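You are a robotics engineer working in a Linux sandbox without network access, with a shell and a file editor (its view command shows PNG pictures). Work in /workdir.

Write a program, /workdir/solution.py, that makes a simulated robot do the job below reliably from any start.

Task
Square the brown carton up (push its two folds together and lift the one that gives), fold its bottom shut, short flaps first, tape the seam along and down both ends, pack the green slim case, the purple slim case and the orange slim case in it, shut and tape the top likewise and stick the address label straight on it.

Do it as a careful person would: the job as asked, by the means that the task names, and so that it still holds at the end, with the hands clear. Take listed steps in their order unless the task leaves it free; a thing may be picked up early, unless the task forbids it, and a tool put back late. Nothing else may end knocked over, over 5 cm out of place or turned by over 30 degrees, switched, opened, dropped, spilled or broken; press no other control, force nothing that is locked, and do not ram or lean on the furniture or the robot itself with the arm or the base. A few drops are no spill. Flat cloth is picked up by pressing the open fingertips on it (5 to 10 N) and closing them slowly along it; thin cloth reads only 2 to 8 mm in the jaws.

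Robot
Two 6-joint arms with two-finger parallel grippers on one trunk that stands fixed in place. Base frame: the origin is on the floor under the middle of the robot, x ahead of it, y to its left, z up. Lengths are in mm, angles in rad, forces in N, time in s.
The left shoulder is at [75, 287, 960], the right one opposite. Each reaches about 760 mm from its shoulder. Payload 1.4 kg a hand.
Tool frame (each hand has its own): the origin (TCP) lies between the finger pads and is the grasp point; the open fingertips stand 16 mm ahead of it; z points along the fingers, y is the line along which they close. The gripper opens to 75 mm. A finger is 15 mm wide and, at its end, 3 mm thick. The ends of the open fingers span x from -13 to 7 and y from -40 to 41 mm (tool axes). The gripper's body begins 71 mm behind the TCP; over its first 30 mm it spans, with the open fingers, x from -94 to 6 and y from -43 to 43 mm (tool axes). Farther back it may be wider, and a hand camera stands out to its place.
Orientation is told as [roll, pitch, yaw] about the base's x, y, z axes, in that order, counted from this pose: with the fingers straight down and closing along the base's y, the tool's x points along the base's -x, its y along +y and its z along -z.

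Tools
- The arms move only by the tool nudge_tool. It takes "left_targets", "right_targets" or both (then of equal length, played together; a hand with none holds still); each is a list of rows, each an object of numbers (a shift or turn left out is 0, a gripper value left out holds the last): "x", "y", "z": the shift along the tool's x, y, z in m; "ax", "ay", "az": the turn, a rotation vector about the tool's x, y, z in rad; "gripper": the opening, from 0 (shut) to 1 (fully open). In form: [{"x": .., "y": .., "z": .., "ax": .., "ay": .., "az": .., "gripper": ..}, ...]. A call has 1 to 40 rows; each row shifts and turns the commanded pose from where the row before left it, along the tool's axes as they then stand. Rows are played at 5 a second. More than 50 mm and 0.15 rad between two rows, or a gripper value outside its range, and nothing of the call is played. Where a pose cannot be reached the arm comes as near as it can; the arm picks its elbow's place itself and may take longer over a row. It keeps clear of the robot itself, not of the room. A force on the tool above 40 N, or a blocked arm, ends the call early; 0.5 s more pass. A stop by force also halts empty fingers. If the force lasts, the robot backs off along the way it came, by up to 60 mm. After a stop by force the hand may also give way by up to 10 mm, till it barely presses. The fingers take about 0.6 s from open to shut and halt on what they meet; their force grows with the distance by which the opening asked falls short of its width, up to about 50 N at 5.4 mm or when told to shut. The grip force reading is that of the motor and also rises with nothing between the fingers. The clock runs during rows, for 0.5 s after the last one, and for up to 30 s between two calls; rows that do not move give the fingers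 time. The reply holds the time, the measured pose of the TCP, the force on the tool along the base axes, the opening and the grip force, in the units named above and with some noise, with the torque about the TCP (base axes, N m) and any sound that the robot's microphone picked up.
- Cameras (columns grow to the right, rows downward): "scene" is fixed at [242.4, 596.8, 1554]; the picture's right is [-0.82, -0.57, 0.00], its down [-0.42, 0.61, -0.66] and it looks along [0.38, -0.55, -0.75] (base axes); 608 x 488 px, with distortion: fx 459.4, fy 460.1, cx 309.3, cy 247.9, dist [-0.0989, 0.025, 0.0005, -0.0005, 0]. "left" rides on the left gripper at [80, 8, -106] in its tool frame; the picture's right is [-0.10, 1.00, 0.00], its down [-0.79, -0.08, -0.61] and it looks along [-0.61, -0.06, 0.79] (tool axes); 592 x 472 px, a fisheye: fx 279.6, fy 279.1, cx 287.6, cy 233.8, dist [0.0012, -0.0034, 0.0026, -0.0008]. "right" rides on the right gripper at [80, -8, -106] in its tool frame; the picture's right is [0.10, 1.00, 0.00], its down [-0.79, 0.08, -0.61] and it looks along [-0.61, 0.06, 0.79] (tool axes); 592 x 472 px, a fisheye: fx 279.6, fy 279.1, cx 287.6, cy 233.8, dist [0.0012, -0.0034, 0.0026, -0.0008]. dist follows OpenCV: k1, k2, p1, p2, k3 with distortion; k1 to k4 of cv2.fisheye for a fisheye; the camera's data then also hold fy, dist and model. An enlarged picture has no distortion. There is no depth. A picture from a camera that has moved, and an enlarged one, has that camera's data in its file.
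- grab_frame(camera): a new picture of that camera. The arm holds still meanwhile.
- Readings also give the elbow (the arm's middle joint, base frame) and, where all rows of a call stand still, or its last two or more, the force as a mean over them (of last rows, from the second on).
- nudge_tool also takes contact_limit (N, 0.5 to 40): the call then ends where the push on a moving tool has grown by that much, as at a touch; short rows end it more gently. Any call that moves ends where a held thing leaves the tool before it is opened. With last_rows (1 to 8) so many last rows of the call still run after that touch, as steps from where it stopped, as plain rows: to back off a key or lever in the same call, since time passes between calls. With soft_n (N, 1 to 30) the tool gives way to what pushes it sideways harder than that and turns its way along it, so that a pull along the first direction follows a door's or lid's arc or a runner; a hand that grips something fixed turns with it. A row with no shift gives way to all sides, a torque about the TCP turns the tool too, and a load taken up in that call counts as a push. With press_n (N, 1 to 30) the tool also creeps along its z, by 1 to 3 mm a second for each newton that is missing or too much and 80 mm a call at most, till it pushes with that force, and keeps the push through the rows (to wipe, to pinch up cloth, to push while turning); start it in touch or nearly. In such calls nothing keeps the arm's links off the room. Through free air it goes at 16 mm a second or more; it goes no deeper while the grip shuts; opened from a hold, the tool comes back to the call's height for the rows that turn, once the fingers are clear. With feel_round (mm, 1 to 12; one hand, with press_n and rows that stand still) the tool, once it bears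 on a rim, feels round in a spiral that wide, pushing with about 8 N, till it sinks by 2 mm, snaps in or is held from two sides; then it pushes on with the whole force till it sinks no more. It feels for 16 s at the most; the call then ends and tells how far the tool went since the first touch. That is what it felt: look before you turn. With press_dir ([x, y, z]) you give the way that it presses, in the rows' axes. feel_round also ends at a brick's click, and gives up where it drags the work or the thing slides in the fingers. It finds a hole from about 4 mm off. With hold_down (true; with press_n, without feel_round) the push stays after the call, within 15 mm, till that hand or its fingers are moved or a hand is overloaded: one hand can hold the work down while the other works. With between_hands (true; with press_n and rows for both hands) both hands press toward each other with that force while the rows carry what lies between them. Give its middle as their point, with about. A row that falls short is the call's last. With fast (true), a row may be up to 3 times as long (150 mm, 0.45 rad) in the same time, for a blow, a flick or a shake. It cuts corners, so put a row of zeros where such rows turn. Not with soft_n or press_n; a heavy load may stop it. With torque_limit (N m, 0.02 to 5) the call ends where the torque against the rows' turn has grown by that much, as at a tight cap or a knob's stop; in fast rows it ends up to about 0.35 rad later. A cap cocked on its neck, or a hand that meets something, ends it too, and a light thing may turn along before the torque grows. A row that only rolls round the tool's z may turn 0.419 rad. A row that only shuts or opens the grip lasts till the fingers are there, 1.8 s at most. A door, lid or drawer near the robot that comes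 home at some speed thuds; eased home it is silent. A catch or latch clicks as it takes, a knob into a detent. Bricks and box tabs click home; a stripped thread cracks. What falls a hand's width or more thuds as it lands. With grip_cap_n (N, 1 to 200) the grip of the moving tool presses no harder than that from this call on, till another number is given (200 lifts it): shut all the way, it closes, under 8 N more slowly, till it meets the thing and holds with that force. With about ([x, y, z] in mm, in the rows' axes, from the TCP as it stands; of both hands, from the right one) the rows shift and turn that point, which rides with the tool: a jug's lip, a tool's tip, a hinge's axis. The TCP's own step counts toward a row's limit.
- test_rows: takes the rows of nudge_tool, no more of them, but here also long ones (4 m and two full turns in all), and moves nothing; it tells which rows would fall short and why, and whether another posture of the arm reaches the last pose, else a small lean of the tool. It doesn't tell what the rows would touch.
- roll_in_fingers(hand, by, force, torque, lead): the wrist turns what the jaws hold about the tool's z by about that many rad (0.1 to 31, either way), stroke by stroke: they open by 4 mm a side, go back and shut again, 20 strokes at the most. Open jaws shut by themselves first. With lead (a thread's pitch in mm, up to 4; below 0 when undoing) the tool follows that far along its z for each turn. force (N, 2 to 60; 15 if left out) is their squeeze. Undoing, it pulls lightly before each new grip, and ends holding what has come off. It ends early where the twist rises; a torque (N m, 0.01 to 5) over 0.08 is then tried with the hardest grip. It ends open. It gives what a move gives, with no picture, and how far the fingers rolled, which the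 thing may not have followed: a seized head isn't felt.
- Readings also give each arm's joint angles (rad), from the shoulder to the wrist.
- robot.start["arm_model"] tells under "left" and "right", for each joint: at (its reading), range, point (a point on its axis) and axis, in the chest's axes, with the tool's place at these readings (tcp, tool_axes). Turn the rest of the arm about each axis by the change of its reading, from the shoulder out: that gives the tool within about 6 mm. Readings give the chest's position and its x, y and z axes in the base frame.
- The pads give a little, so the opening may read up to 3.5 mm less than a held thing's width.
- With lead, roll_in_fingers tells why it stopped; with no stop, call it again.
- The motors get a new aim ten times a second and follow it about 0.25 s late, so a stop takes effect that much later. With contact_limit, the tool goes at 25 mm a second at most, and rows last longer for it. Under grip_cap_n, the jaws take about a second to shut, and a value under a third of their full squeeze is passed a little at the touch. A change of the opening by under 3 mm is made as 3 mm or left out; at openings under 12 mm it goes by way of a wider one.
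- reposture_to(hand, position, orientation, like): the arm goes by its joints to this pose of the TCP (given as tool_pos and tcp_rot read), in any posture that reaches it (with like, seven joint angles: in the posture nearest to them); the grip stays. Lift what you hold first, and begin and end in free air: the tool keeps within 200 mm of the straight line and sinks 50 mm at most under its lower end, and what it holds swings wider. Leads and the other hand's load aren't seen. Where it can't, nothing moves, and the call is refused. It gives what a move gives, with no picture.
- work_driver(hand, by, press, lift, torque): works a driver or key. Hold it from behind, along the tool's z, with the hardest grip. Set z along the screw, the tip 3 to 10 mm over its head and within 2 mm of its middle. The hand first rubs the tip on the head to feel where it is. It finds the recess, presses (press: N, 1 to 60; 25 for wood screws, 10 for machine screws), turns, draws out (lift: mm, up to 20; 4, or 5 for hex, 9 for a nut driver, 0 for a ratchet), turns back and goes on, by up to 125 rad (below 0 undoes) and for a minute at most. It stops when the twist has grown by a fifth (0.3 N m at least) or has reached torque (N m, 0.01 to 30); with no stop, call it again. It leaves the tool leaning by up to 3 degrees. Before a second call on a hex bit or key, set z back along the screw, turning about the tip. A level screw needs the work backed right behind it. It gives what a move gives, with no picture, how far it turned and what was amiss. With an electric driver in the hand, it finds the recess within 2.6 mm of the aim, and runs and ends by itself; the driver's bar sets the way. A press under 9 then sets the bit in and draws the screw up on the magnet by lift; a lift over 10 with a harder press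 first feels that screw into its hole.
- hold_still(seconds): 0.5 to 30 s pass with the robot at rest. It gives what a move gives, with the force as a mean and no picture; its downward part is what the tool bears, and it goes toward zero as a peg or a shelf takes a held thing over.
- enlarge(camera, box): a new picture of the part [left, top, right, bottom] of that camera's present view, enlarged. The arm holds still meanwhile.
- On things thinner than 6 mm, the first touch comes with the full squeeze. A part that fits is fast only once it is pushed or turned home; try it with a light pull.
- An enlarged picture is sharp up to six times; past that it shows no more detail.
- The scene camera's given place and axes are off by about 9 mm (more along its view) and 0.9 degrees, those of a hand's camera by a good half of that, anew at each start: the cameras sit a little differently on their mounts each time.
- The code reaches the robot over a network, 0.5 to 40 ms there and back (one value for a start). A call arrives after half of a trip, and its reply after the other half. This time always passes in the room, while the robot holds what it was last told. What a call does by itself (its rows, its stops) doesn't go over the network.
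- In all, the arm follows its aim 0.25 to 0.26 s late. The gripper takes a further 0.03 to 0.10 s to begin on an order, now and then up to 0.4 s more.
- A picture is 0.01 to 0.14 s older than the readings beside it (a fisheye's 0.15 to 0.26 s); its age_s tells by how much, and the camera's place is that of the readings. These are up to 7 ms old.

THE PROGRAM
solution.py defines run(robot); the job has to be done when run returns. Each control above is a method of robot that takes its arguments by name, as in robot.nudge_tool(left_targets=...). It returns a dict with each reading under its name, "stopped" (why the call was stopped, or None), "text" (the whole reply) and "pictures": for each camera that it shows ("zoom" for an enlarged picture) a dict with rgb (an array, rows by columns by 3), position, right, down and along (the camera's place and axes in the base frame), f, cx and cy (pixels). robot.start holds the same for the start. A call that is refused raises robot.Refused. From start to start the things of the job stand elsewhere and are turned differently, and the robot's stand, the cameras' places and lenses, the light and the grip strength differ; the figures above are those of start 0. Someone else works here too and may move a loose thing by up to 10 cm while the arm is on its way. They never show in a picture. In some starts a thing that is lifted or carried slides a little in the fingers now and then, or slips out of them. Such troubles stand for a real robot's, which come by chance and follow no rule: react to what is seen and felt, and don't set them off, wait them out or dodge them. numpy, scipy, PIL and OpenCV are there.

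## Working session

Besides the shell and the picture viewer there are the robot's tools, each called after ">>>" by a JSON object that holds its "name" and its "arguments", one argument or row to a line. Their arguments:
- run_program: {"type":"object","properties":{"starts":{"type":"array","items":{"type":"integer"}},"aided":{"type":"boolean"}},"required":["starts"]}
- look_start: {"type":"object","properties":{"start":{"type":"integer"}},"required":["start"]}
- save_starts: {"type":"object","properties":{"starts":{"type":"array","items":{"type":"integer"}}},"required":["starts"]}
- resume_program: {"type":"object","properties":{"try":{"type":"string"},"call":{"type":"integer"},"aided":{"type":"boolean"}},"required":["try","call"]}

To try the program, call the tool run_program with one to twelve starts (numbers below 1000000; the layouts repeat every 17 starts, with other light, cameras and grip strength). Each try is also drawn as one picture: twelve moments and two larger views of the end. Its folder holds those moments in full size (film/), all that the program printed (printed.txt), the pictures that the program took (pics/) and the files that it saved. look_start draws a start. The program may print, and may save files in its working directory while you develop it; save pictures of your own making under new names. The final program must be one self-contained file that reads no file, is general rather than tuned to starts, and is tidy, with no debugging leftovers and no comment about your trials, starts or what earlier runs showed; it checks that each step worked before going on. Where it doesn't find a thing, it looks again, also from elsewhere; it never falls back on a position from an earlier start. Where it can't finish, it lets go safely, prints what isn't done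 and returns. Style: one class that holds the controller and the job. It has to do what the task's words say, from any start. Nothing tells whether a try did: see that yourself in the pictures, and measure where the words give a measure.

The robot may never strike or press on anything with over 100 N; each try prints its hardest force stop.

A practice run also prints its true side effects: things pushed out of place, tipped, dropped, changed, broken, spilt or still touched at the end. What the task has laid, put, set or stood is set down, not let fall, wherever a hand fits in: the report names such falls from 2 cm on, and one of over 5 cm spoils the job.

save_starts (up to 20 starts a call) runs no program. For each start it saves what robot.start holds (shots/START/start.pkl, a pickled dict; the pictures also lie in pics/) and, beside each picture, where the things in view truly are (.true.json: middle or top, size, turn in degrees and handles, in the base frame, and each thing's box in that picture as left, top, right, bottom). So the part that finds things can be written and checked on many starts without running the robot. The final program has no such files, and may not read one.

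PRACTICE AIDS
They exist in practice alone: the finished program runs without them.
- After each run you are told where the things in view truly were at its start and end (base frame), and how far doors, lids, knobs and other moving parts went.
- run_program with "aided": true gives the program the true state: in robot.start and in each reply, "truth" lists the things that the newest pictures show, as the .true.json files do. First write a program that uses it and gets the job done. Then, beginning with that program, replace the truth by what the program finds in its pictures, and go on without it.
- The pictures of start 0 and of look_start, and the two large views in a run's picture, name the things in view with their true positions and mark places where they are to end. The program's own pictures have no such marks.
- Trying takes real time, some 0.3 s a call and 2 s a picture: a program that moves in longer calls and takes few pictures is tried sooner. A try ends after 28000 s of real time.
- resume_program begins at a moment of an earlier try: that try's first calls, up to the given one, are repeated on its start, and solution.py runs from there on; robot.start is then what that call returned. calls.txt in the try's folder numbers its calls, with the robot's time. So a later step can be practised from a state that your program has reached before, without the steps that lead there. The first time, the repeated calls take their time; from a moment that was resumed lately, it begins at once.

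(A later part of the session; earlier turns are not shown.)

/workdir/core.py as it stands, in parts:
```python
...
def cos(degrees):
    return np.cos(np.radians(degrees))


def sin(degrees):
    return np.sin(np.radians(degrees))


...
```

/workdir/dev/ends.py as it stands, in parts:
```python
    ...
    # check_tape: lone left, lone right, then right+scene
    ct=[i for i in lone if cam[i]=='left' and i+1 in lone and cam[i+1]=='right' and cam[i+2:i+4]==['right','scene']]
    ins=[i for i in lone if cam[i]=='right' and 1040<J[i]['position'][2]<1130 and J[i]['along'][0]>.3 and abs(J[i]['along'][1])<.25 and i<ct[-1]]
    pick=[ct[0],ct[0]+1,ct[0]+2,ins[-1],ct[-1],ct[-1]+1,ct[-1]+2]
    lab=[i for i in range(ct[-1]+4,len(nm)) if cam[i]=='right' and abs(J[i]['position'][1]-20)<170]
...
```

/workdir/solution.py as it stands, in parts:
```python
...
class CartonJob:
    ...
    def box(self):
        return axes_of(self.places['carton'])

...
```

View /workdir/runs/139_start156/film.png

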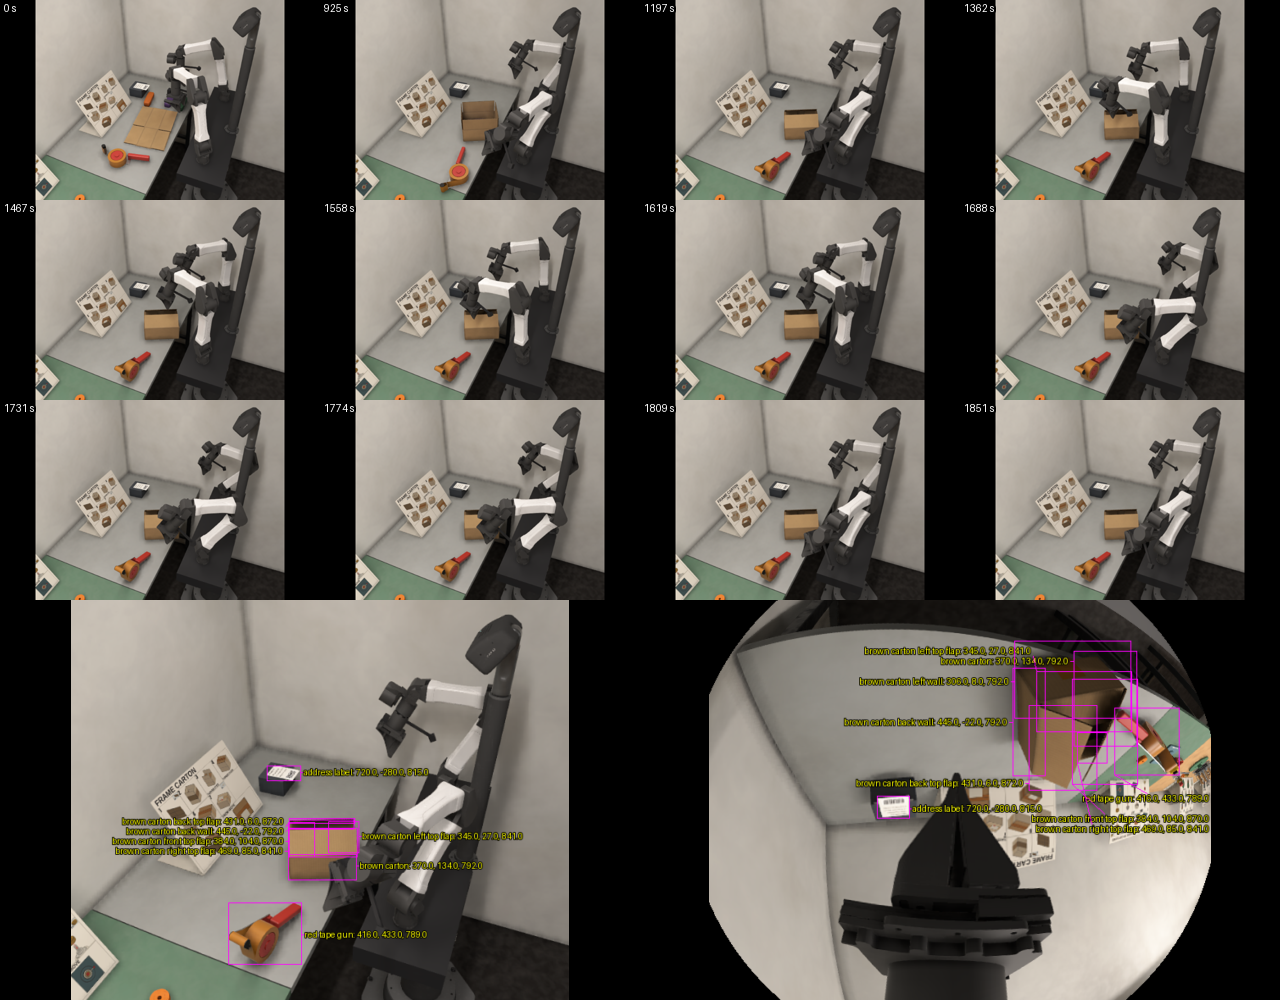

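```bash
cd /workdir; python3 - <<'E'
import glob,os,json
d='runs/139_start150/pics'; nm=sorted((int(os.path.basename(f).split('_')[0]),f) for f in glob.glob(d+'/*.png'))
print(' '.join(f"{n}{f[:-4].split('_')[-1][0]}" for n,f in nm if n>330))
E
python3 - <<'E'
import numpy as np
# label, left wall (near end), back wall (right side), carton angle, label angle, from the run's true end states
T={149:((391,96),(309,12),(447,-20),25,-66),150:((357,97),(275,13),(412,-17),26,-67),151:((361,117),(274,36),(412,2),24,-66),152:((420,76),(333,-6),(471,-33),27,-63),153:((415,100),(335,15),(474,-12),27,-64),154:((367,150),(281,71),(417,29),21,-70),155:((346,159),(274,70),(414,50),30,-60),157:((369,92),(286,14),(423,-20),24,-66),158:((377,99),(289,21),(425,-17),22,-68),159:((361,94),(272,14),(410,-21),23,-68),160:((367,98),(284,15),(422,-17),25,-65)}
F={149:(373,138),150:(339,140),151:(341,161),152:(394,123),153:(396,143),154:(354,191),155:(328,201),157:(353,139),158:(359,144),159:(340,138),160:(348,141)}
for k,(l,n,b,a,la) in T.items():
    c=(np.array(F[k])+b)/2; t=np.radians(a); u=np.array([np.cos(t),np.sin(t)]); v=np.array([-u[1],u[0]]); d=l-c
    print(k,'along %.0f across %.0f (edge reached at 50) skew %d'%(d@u,d@v,la+90-a))
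E
```

```text
331s 332l 334s 335l 341l 343l 361r 369l 403l 404r 405s 408l 414r 419s 420r 423l 424r 425s 426l 427r 428s 430s 431r 434l 435r 436s 438l 439r 440s 454l 455r 456s 457l 458r 459s 461s 462r 465l 466r 467s 470r 473l 474r 475s 476l 477r 478s 479l 480r 481s 482l 483r 484s 486l 487r 488s 498l 499r 500s 501l 502r 503s 504l 505r 506s 508l 509r 510s 521l 522r 523s 524s 525l 539r 542l 543r 544s 545l 546r 547s 548l 549r 550s 552l 553r 554s 567l 568r 569s 570s 571l 583r 595r 599l 600r 601s 602l 603r 604s 605l 606r 607s 608l 609r 610s 612l 613r 614s 623l 624r 625s 626l 627r 628s 629l 630r 631s 633l 634r 635s 643l 644r 645s 646s 647l 660r 663l 664r 665s 666l 667r 668s 669l 670r 671s 672l 673r 674s 676l 677r 678s 696l 697r 698s 699l 700r 701s 721l 722r 723s 737s 738r 756l 757r 758s 759l 760r 761s 776s 777l 789s 790l 791s 792l 794s 795l 805l 807l 824r 832l 862l 863r 864s 867l 873r 878s 879r 882l 883r 884s 886l 887r 888s 896s 897l 900s 901l 902s 903l 936l 937r 938s 939l 940r 941s 942s 943l 945s 946l 963l 964r 965s
149 along -2 across 42 (edge reached at 50) skew -1
150 along -1 across 40 (edge reached at 50) skew -3
151 along 0 across 39 (edge reached at 50) skew 0
152 along 3 across 33 (edge reached at 50) skew 0
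153 along -2 across 40 (edge reached at 50) skew -1
154 along -3 across 44 (edge reached at 50) skew -1
155 along -5 across 42 (edge reached at 50) skew 0
157 along -4 across 37 (edge reached at 50) skew 0
158 along -1 across 39 (edge reached at 50) skew 0
159 along 1 across 38 (edge reached at 50) skew -1
160 along -1 across 40 (edge reached at 50) skew 0
```

```bash
cd /workdir; sed -i "s/==\['right','scene'\]/==['scene','right']/; s/ct\[0\]+2,ins/ct[0]+3,ins/; s/ct\[-1\]+2\]/ct[-1]+3]/" dev/ends.py; python3 dev/ends.py 139 /tmp/e1.png 149 150 151 152 153 154; python3 dev/ends.py 139 /tmp/e2.png 155 157 158 159 160; cmp solution.py dev/clean139.py && echo same
```

```text
same
```

View /tmp/e1.png

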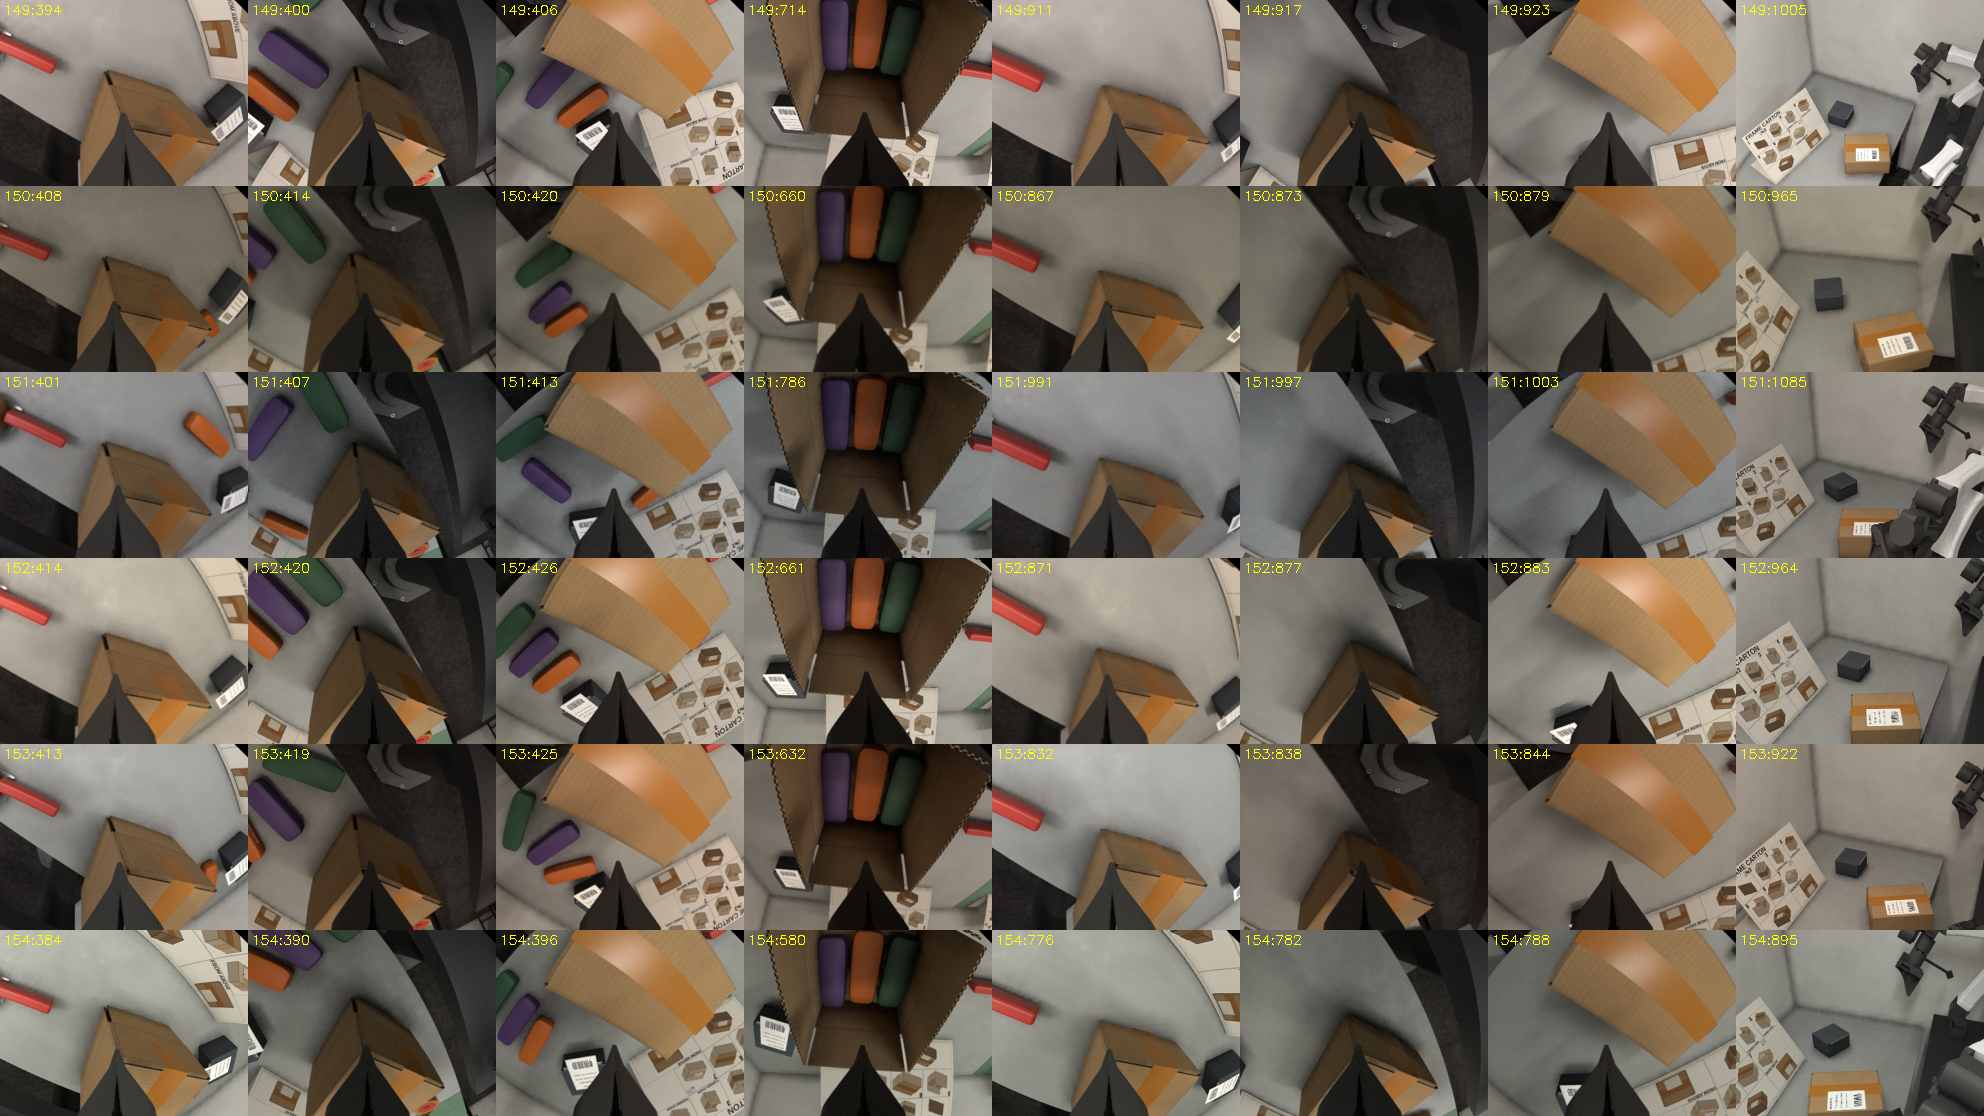

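View /tmp/e2.png

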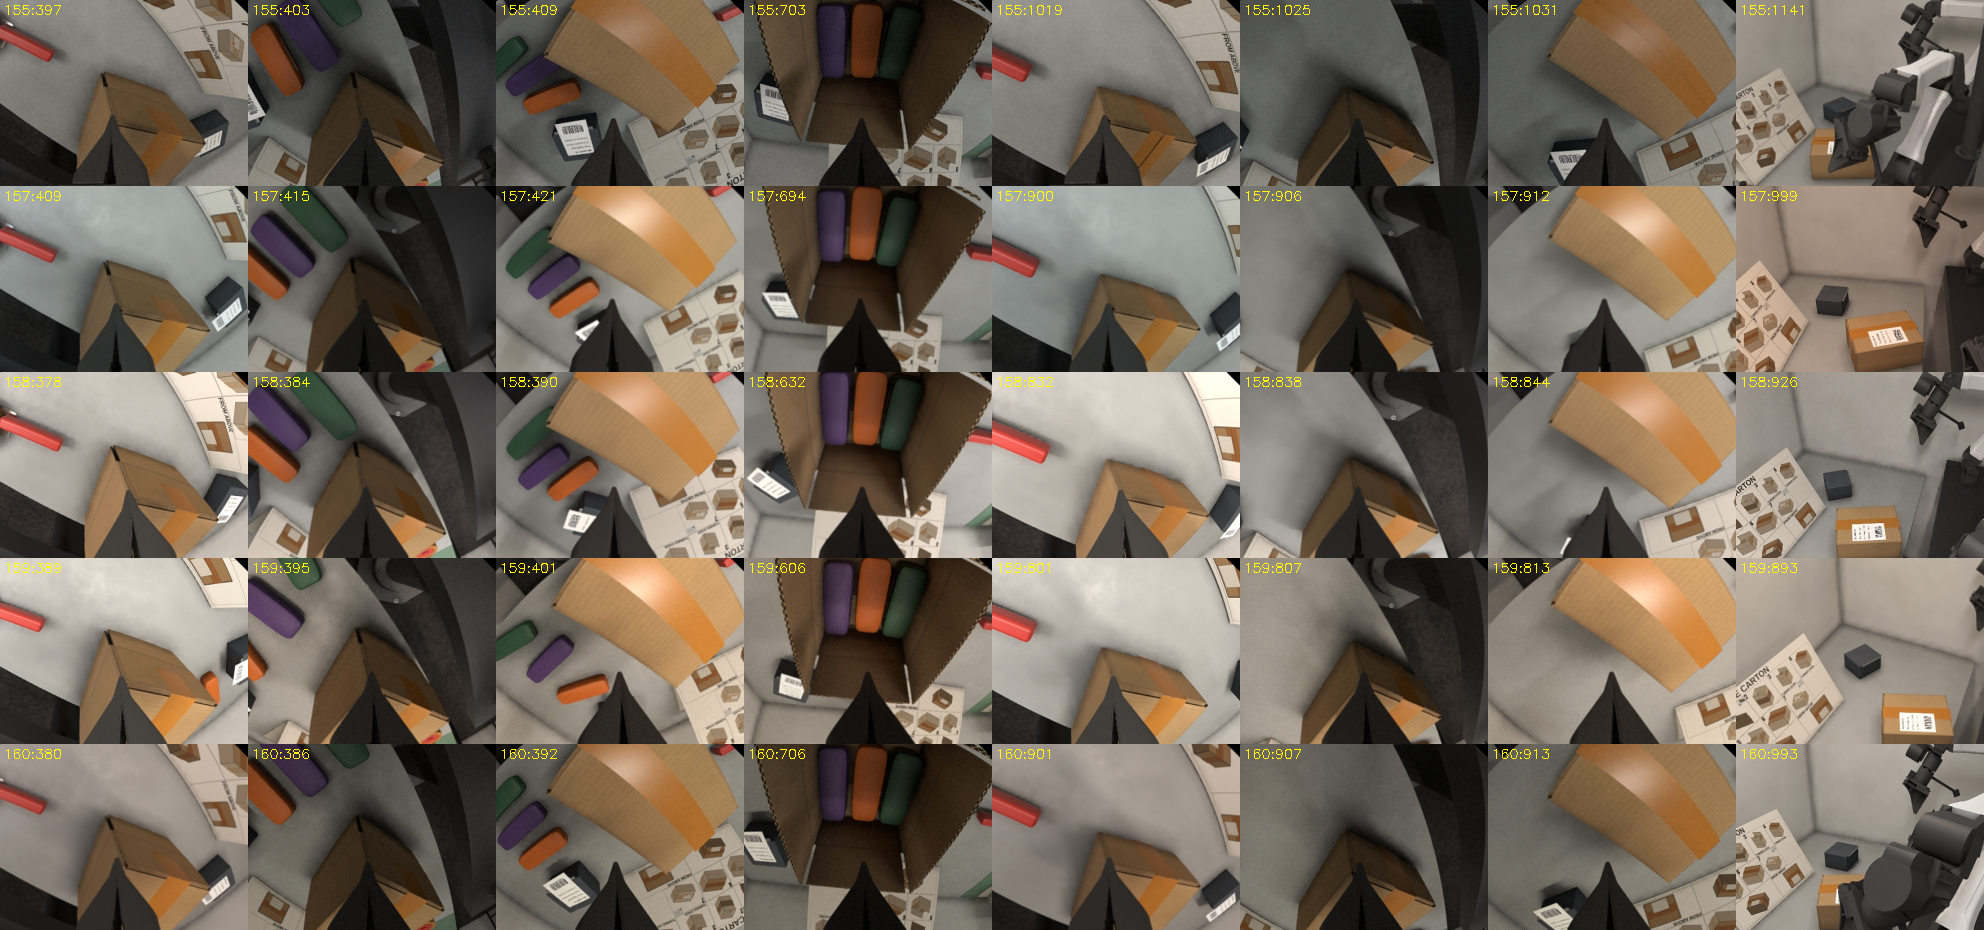

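```bash
cd /workdir; python3 - <<'E'
import cv2,numpy as np
d='runs/139_start155/pics/'
def c(f,box,g=1):
    im=cv2.imread(d+f)[box[1]:box[3],box[0]:box[2]]; return cv2.resize(np.clip(im*float(g),0,255).astype(np.uint8),(620,620),interpolation=cv2.INTER_CUBIC)
cv2.imwrite('/tmp/z.png',np.hstack([c('1019_left.png',(200,130,480,410),1.3),c('1025_right.png',(200,130,480,410),2.2),c('1031_right.png',(170,0,530,300),1.3)]))
E
grep -nE "open\(|pickle|truth|/workdir|sys\.path|imwrite|imread|TODO|debug" solution.py | grep -v "lies_open"; grep -nE "^(import|from|class) " solution.py; grep -c "print(" solution.py
```

```text
5:from collections import namedtuple
7:import cv2
8:import numpy as np
9:from scipy.optimize import lsq_linear
10:from scipy.spatial.transform import Rotation
549:class CartonJob:
9
```

View /tmp/z.png

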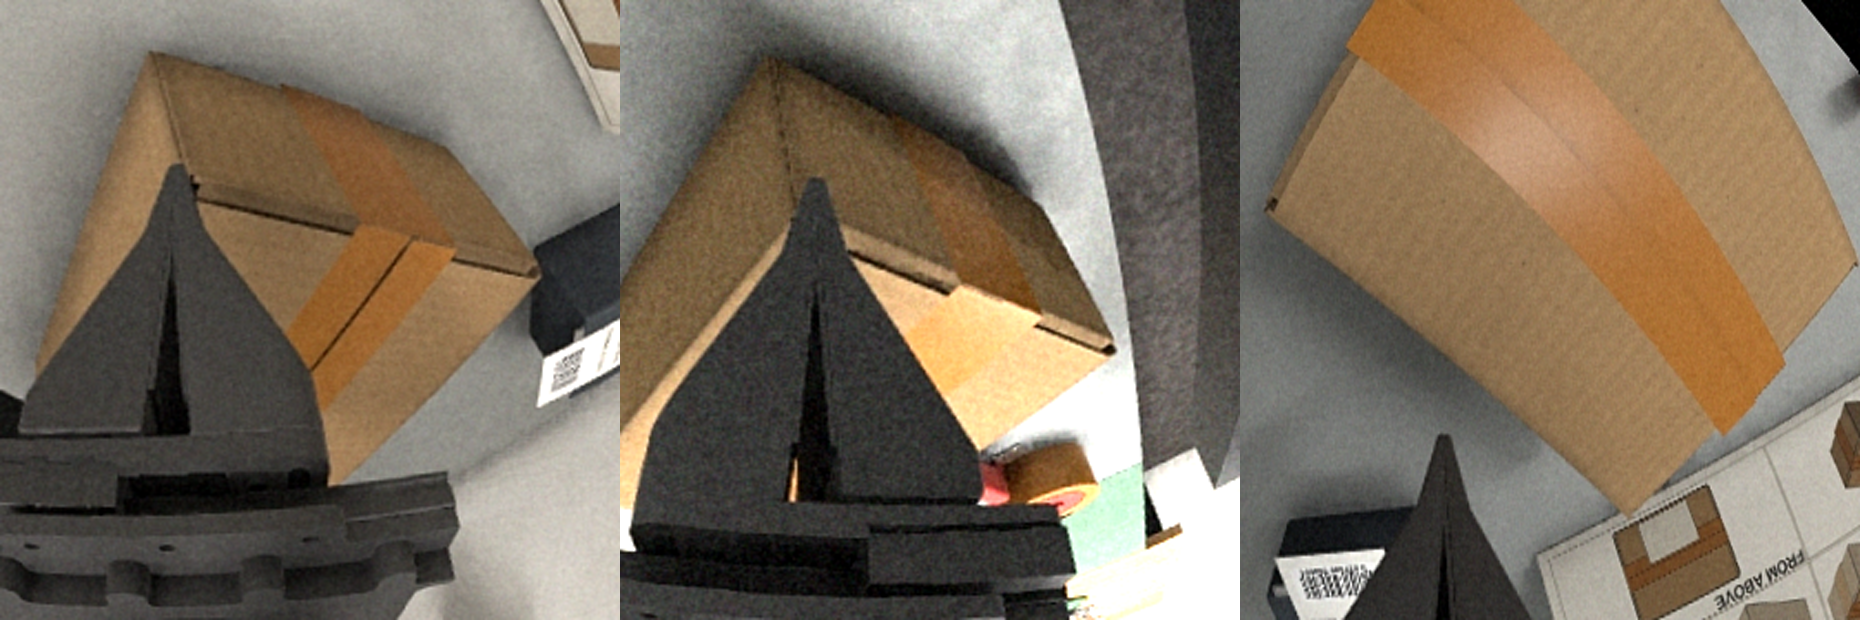

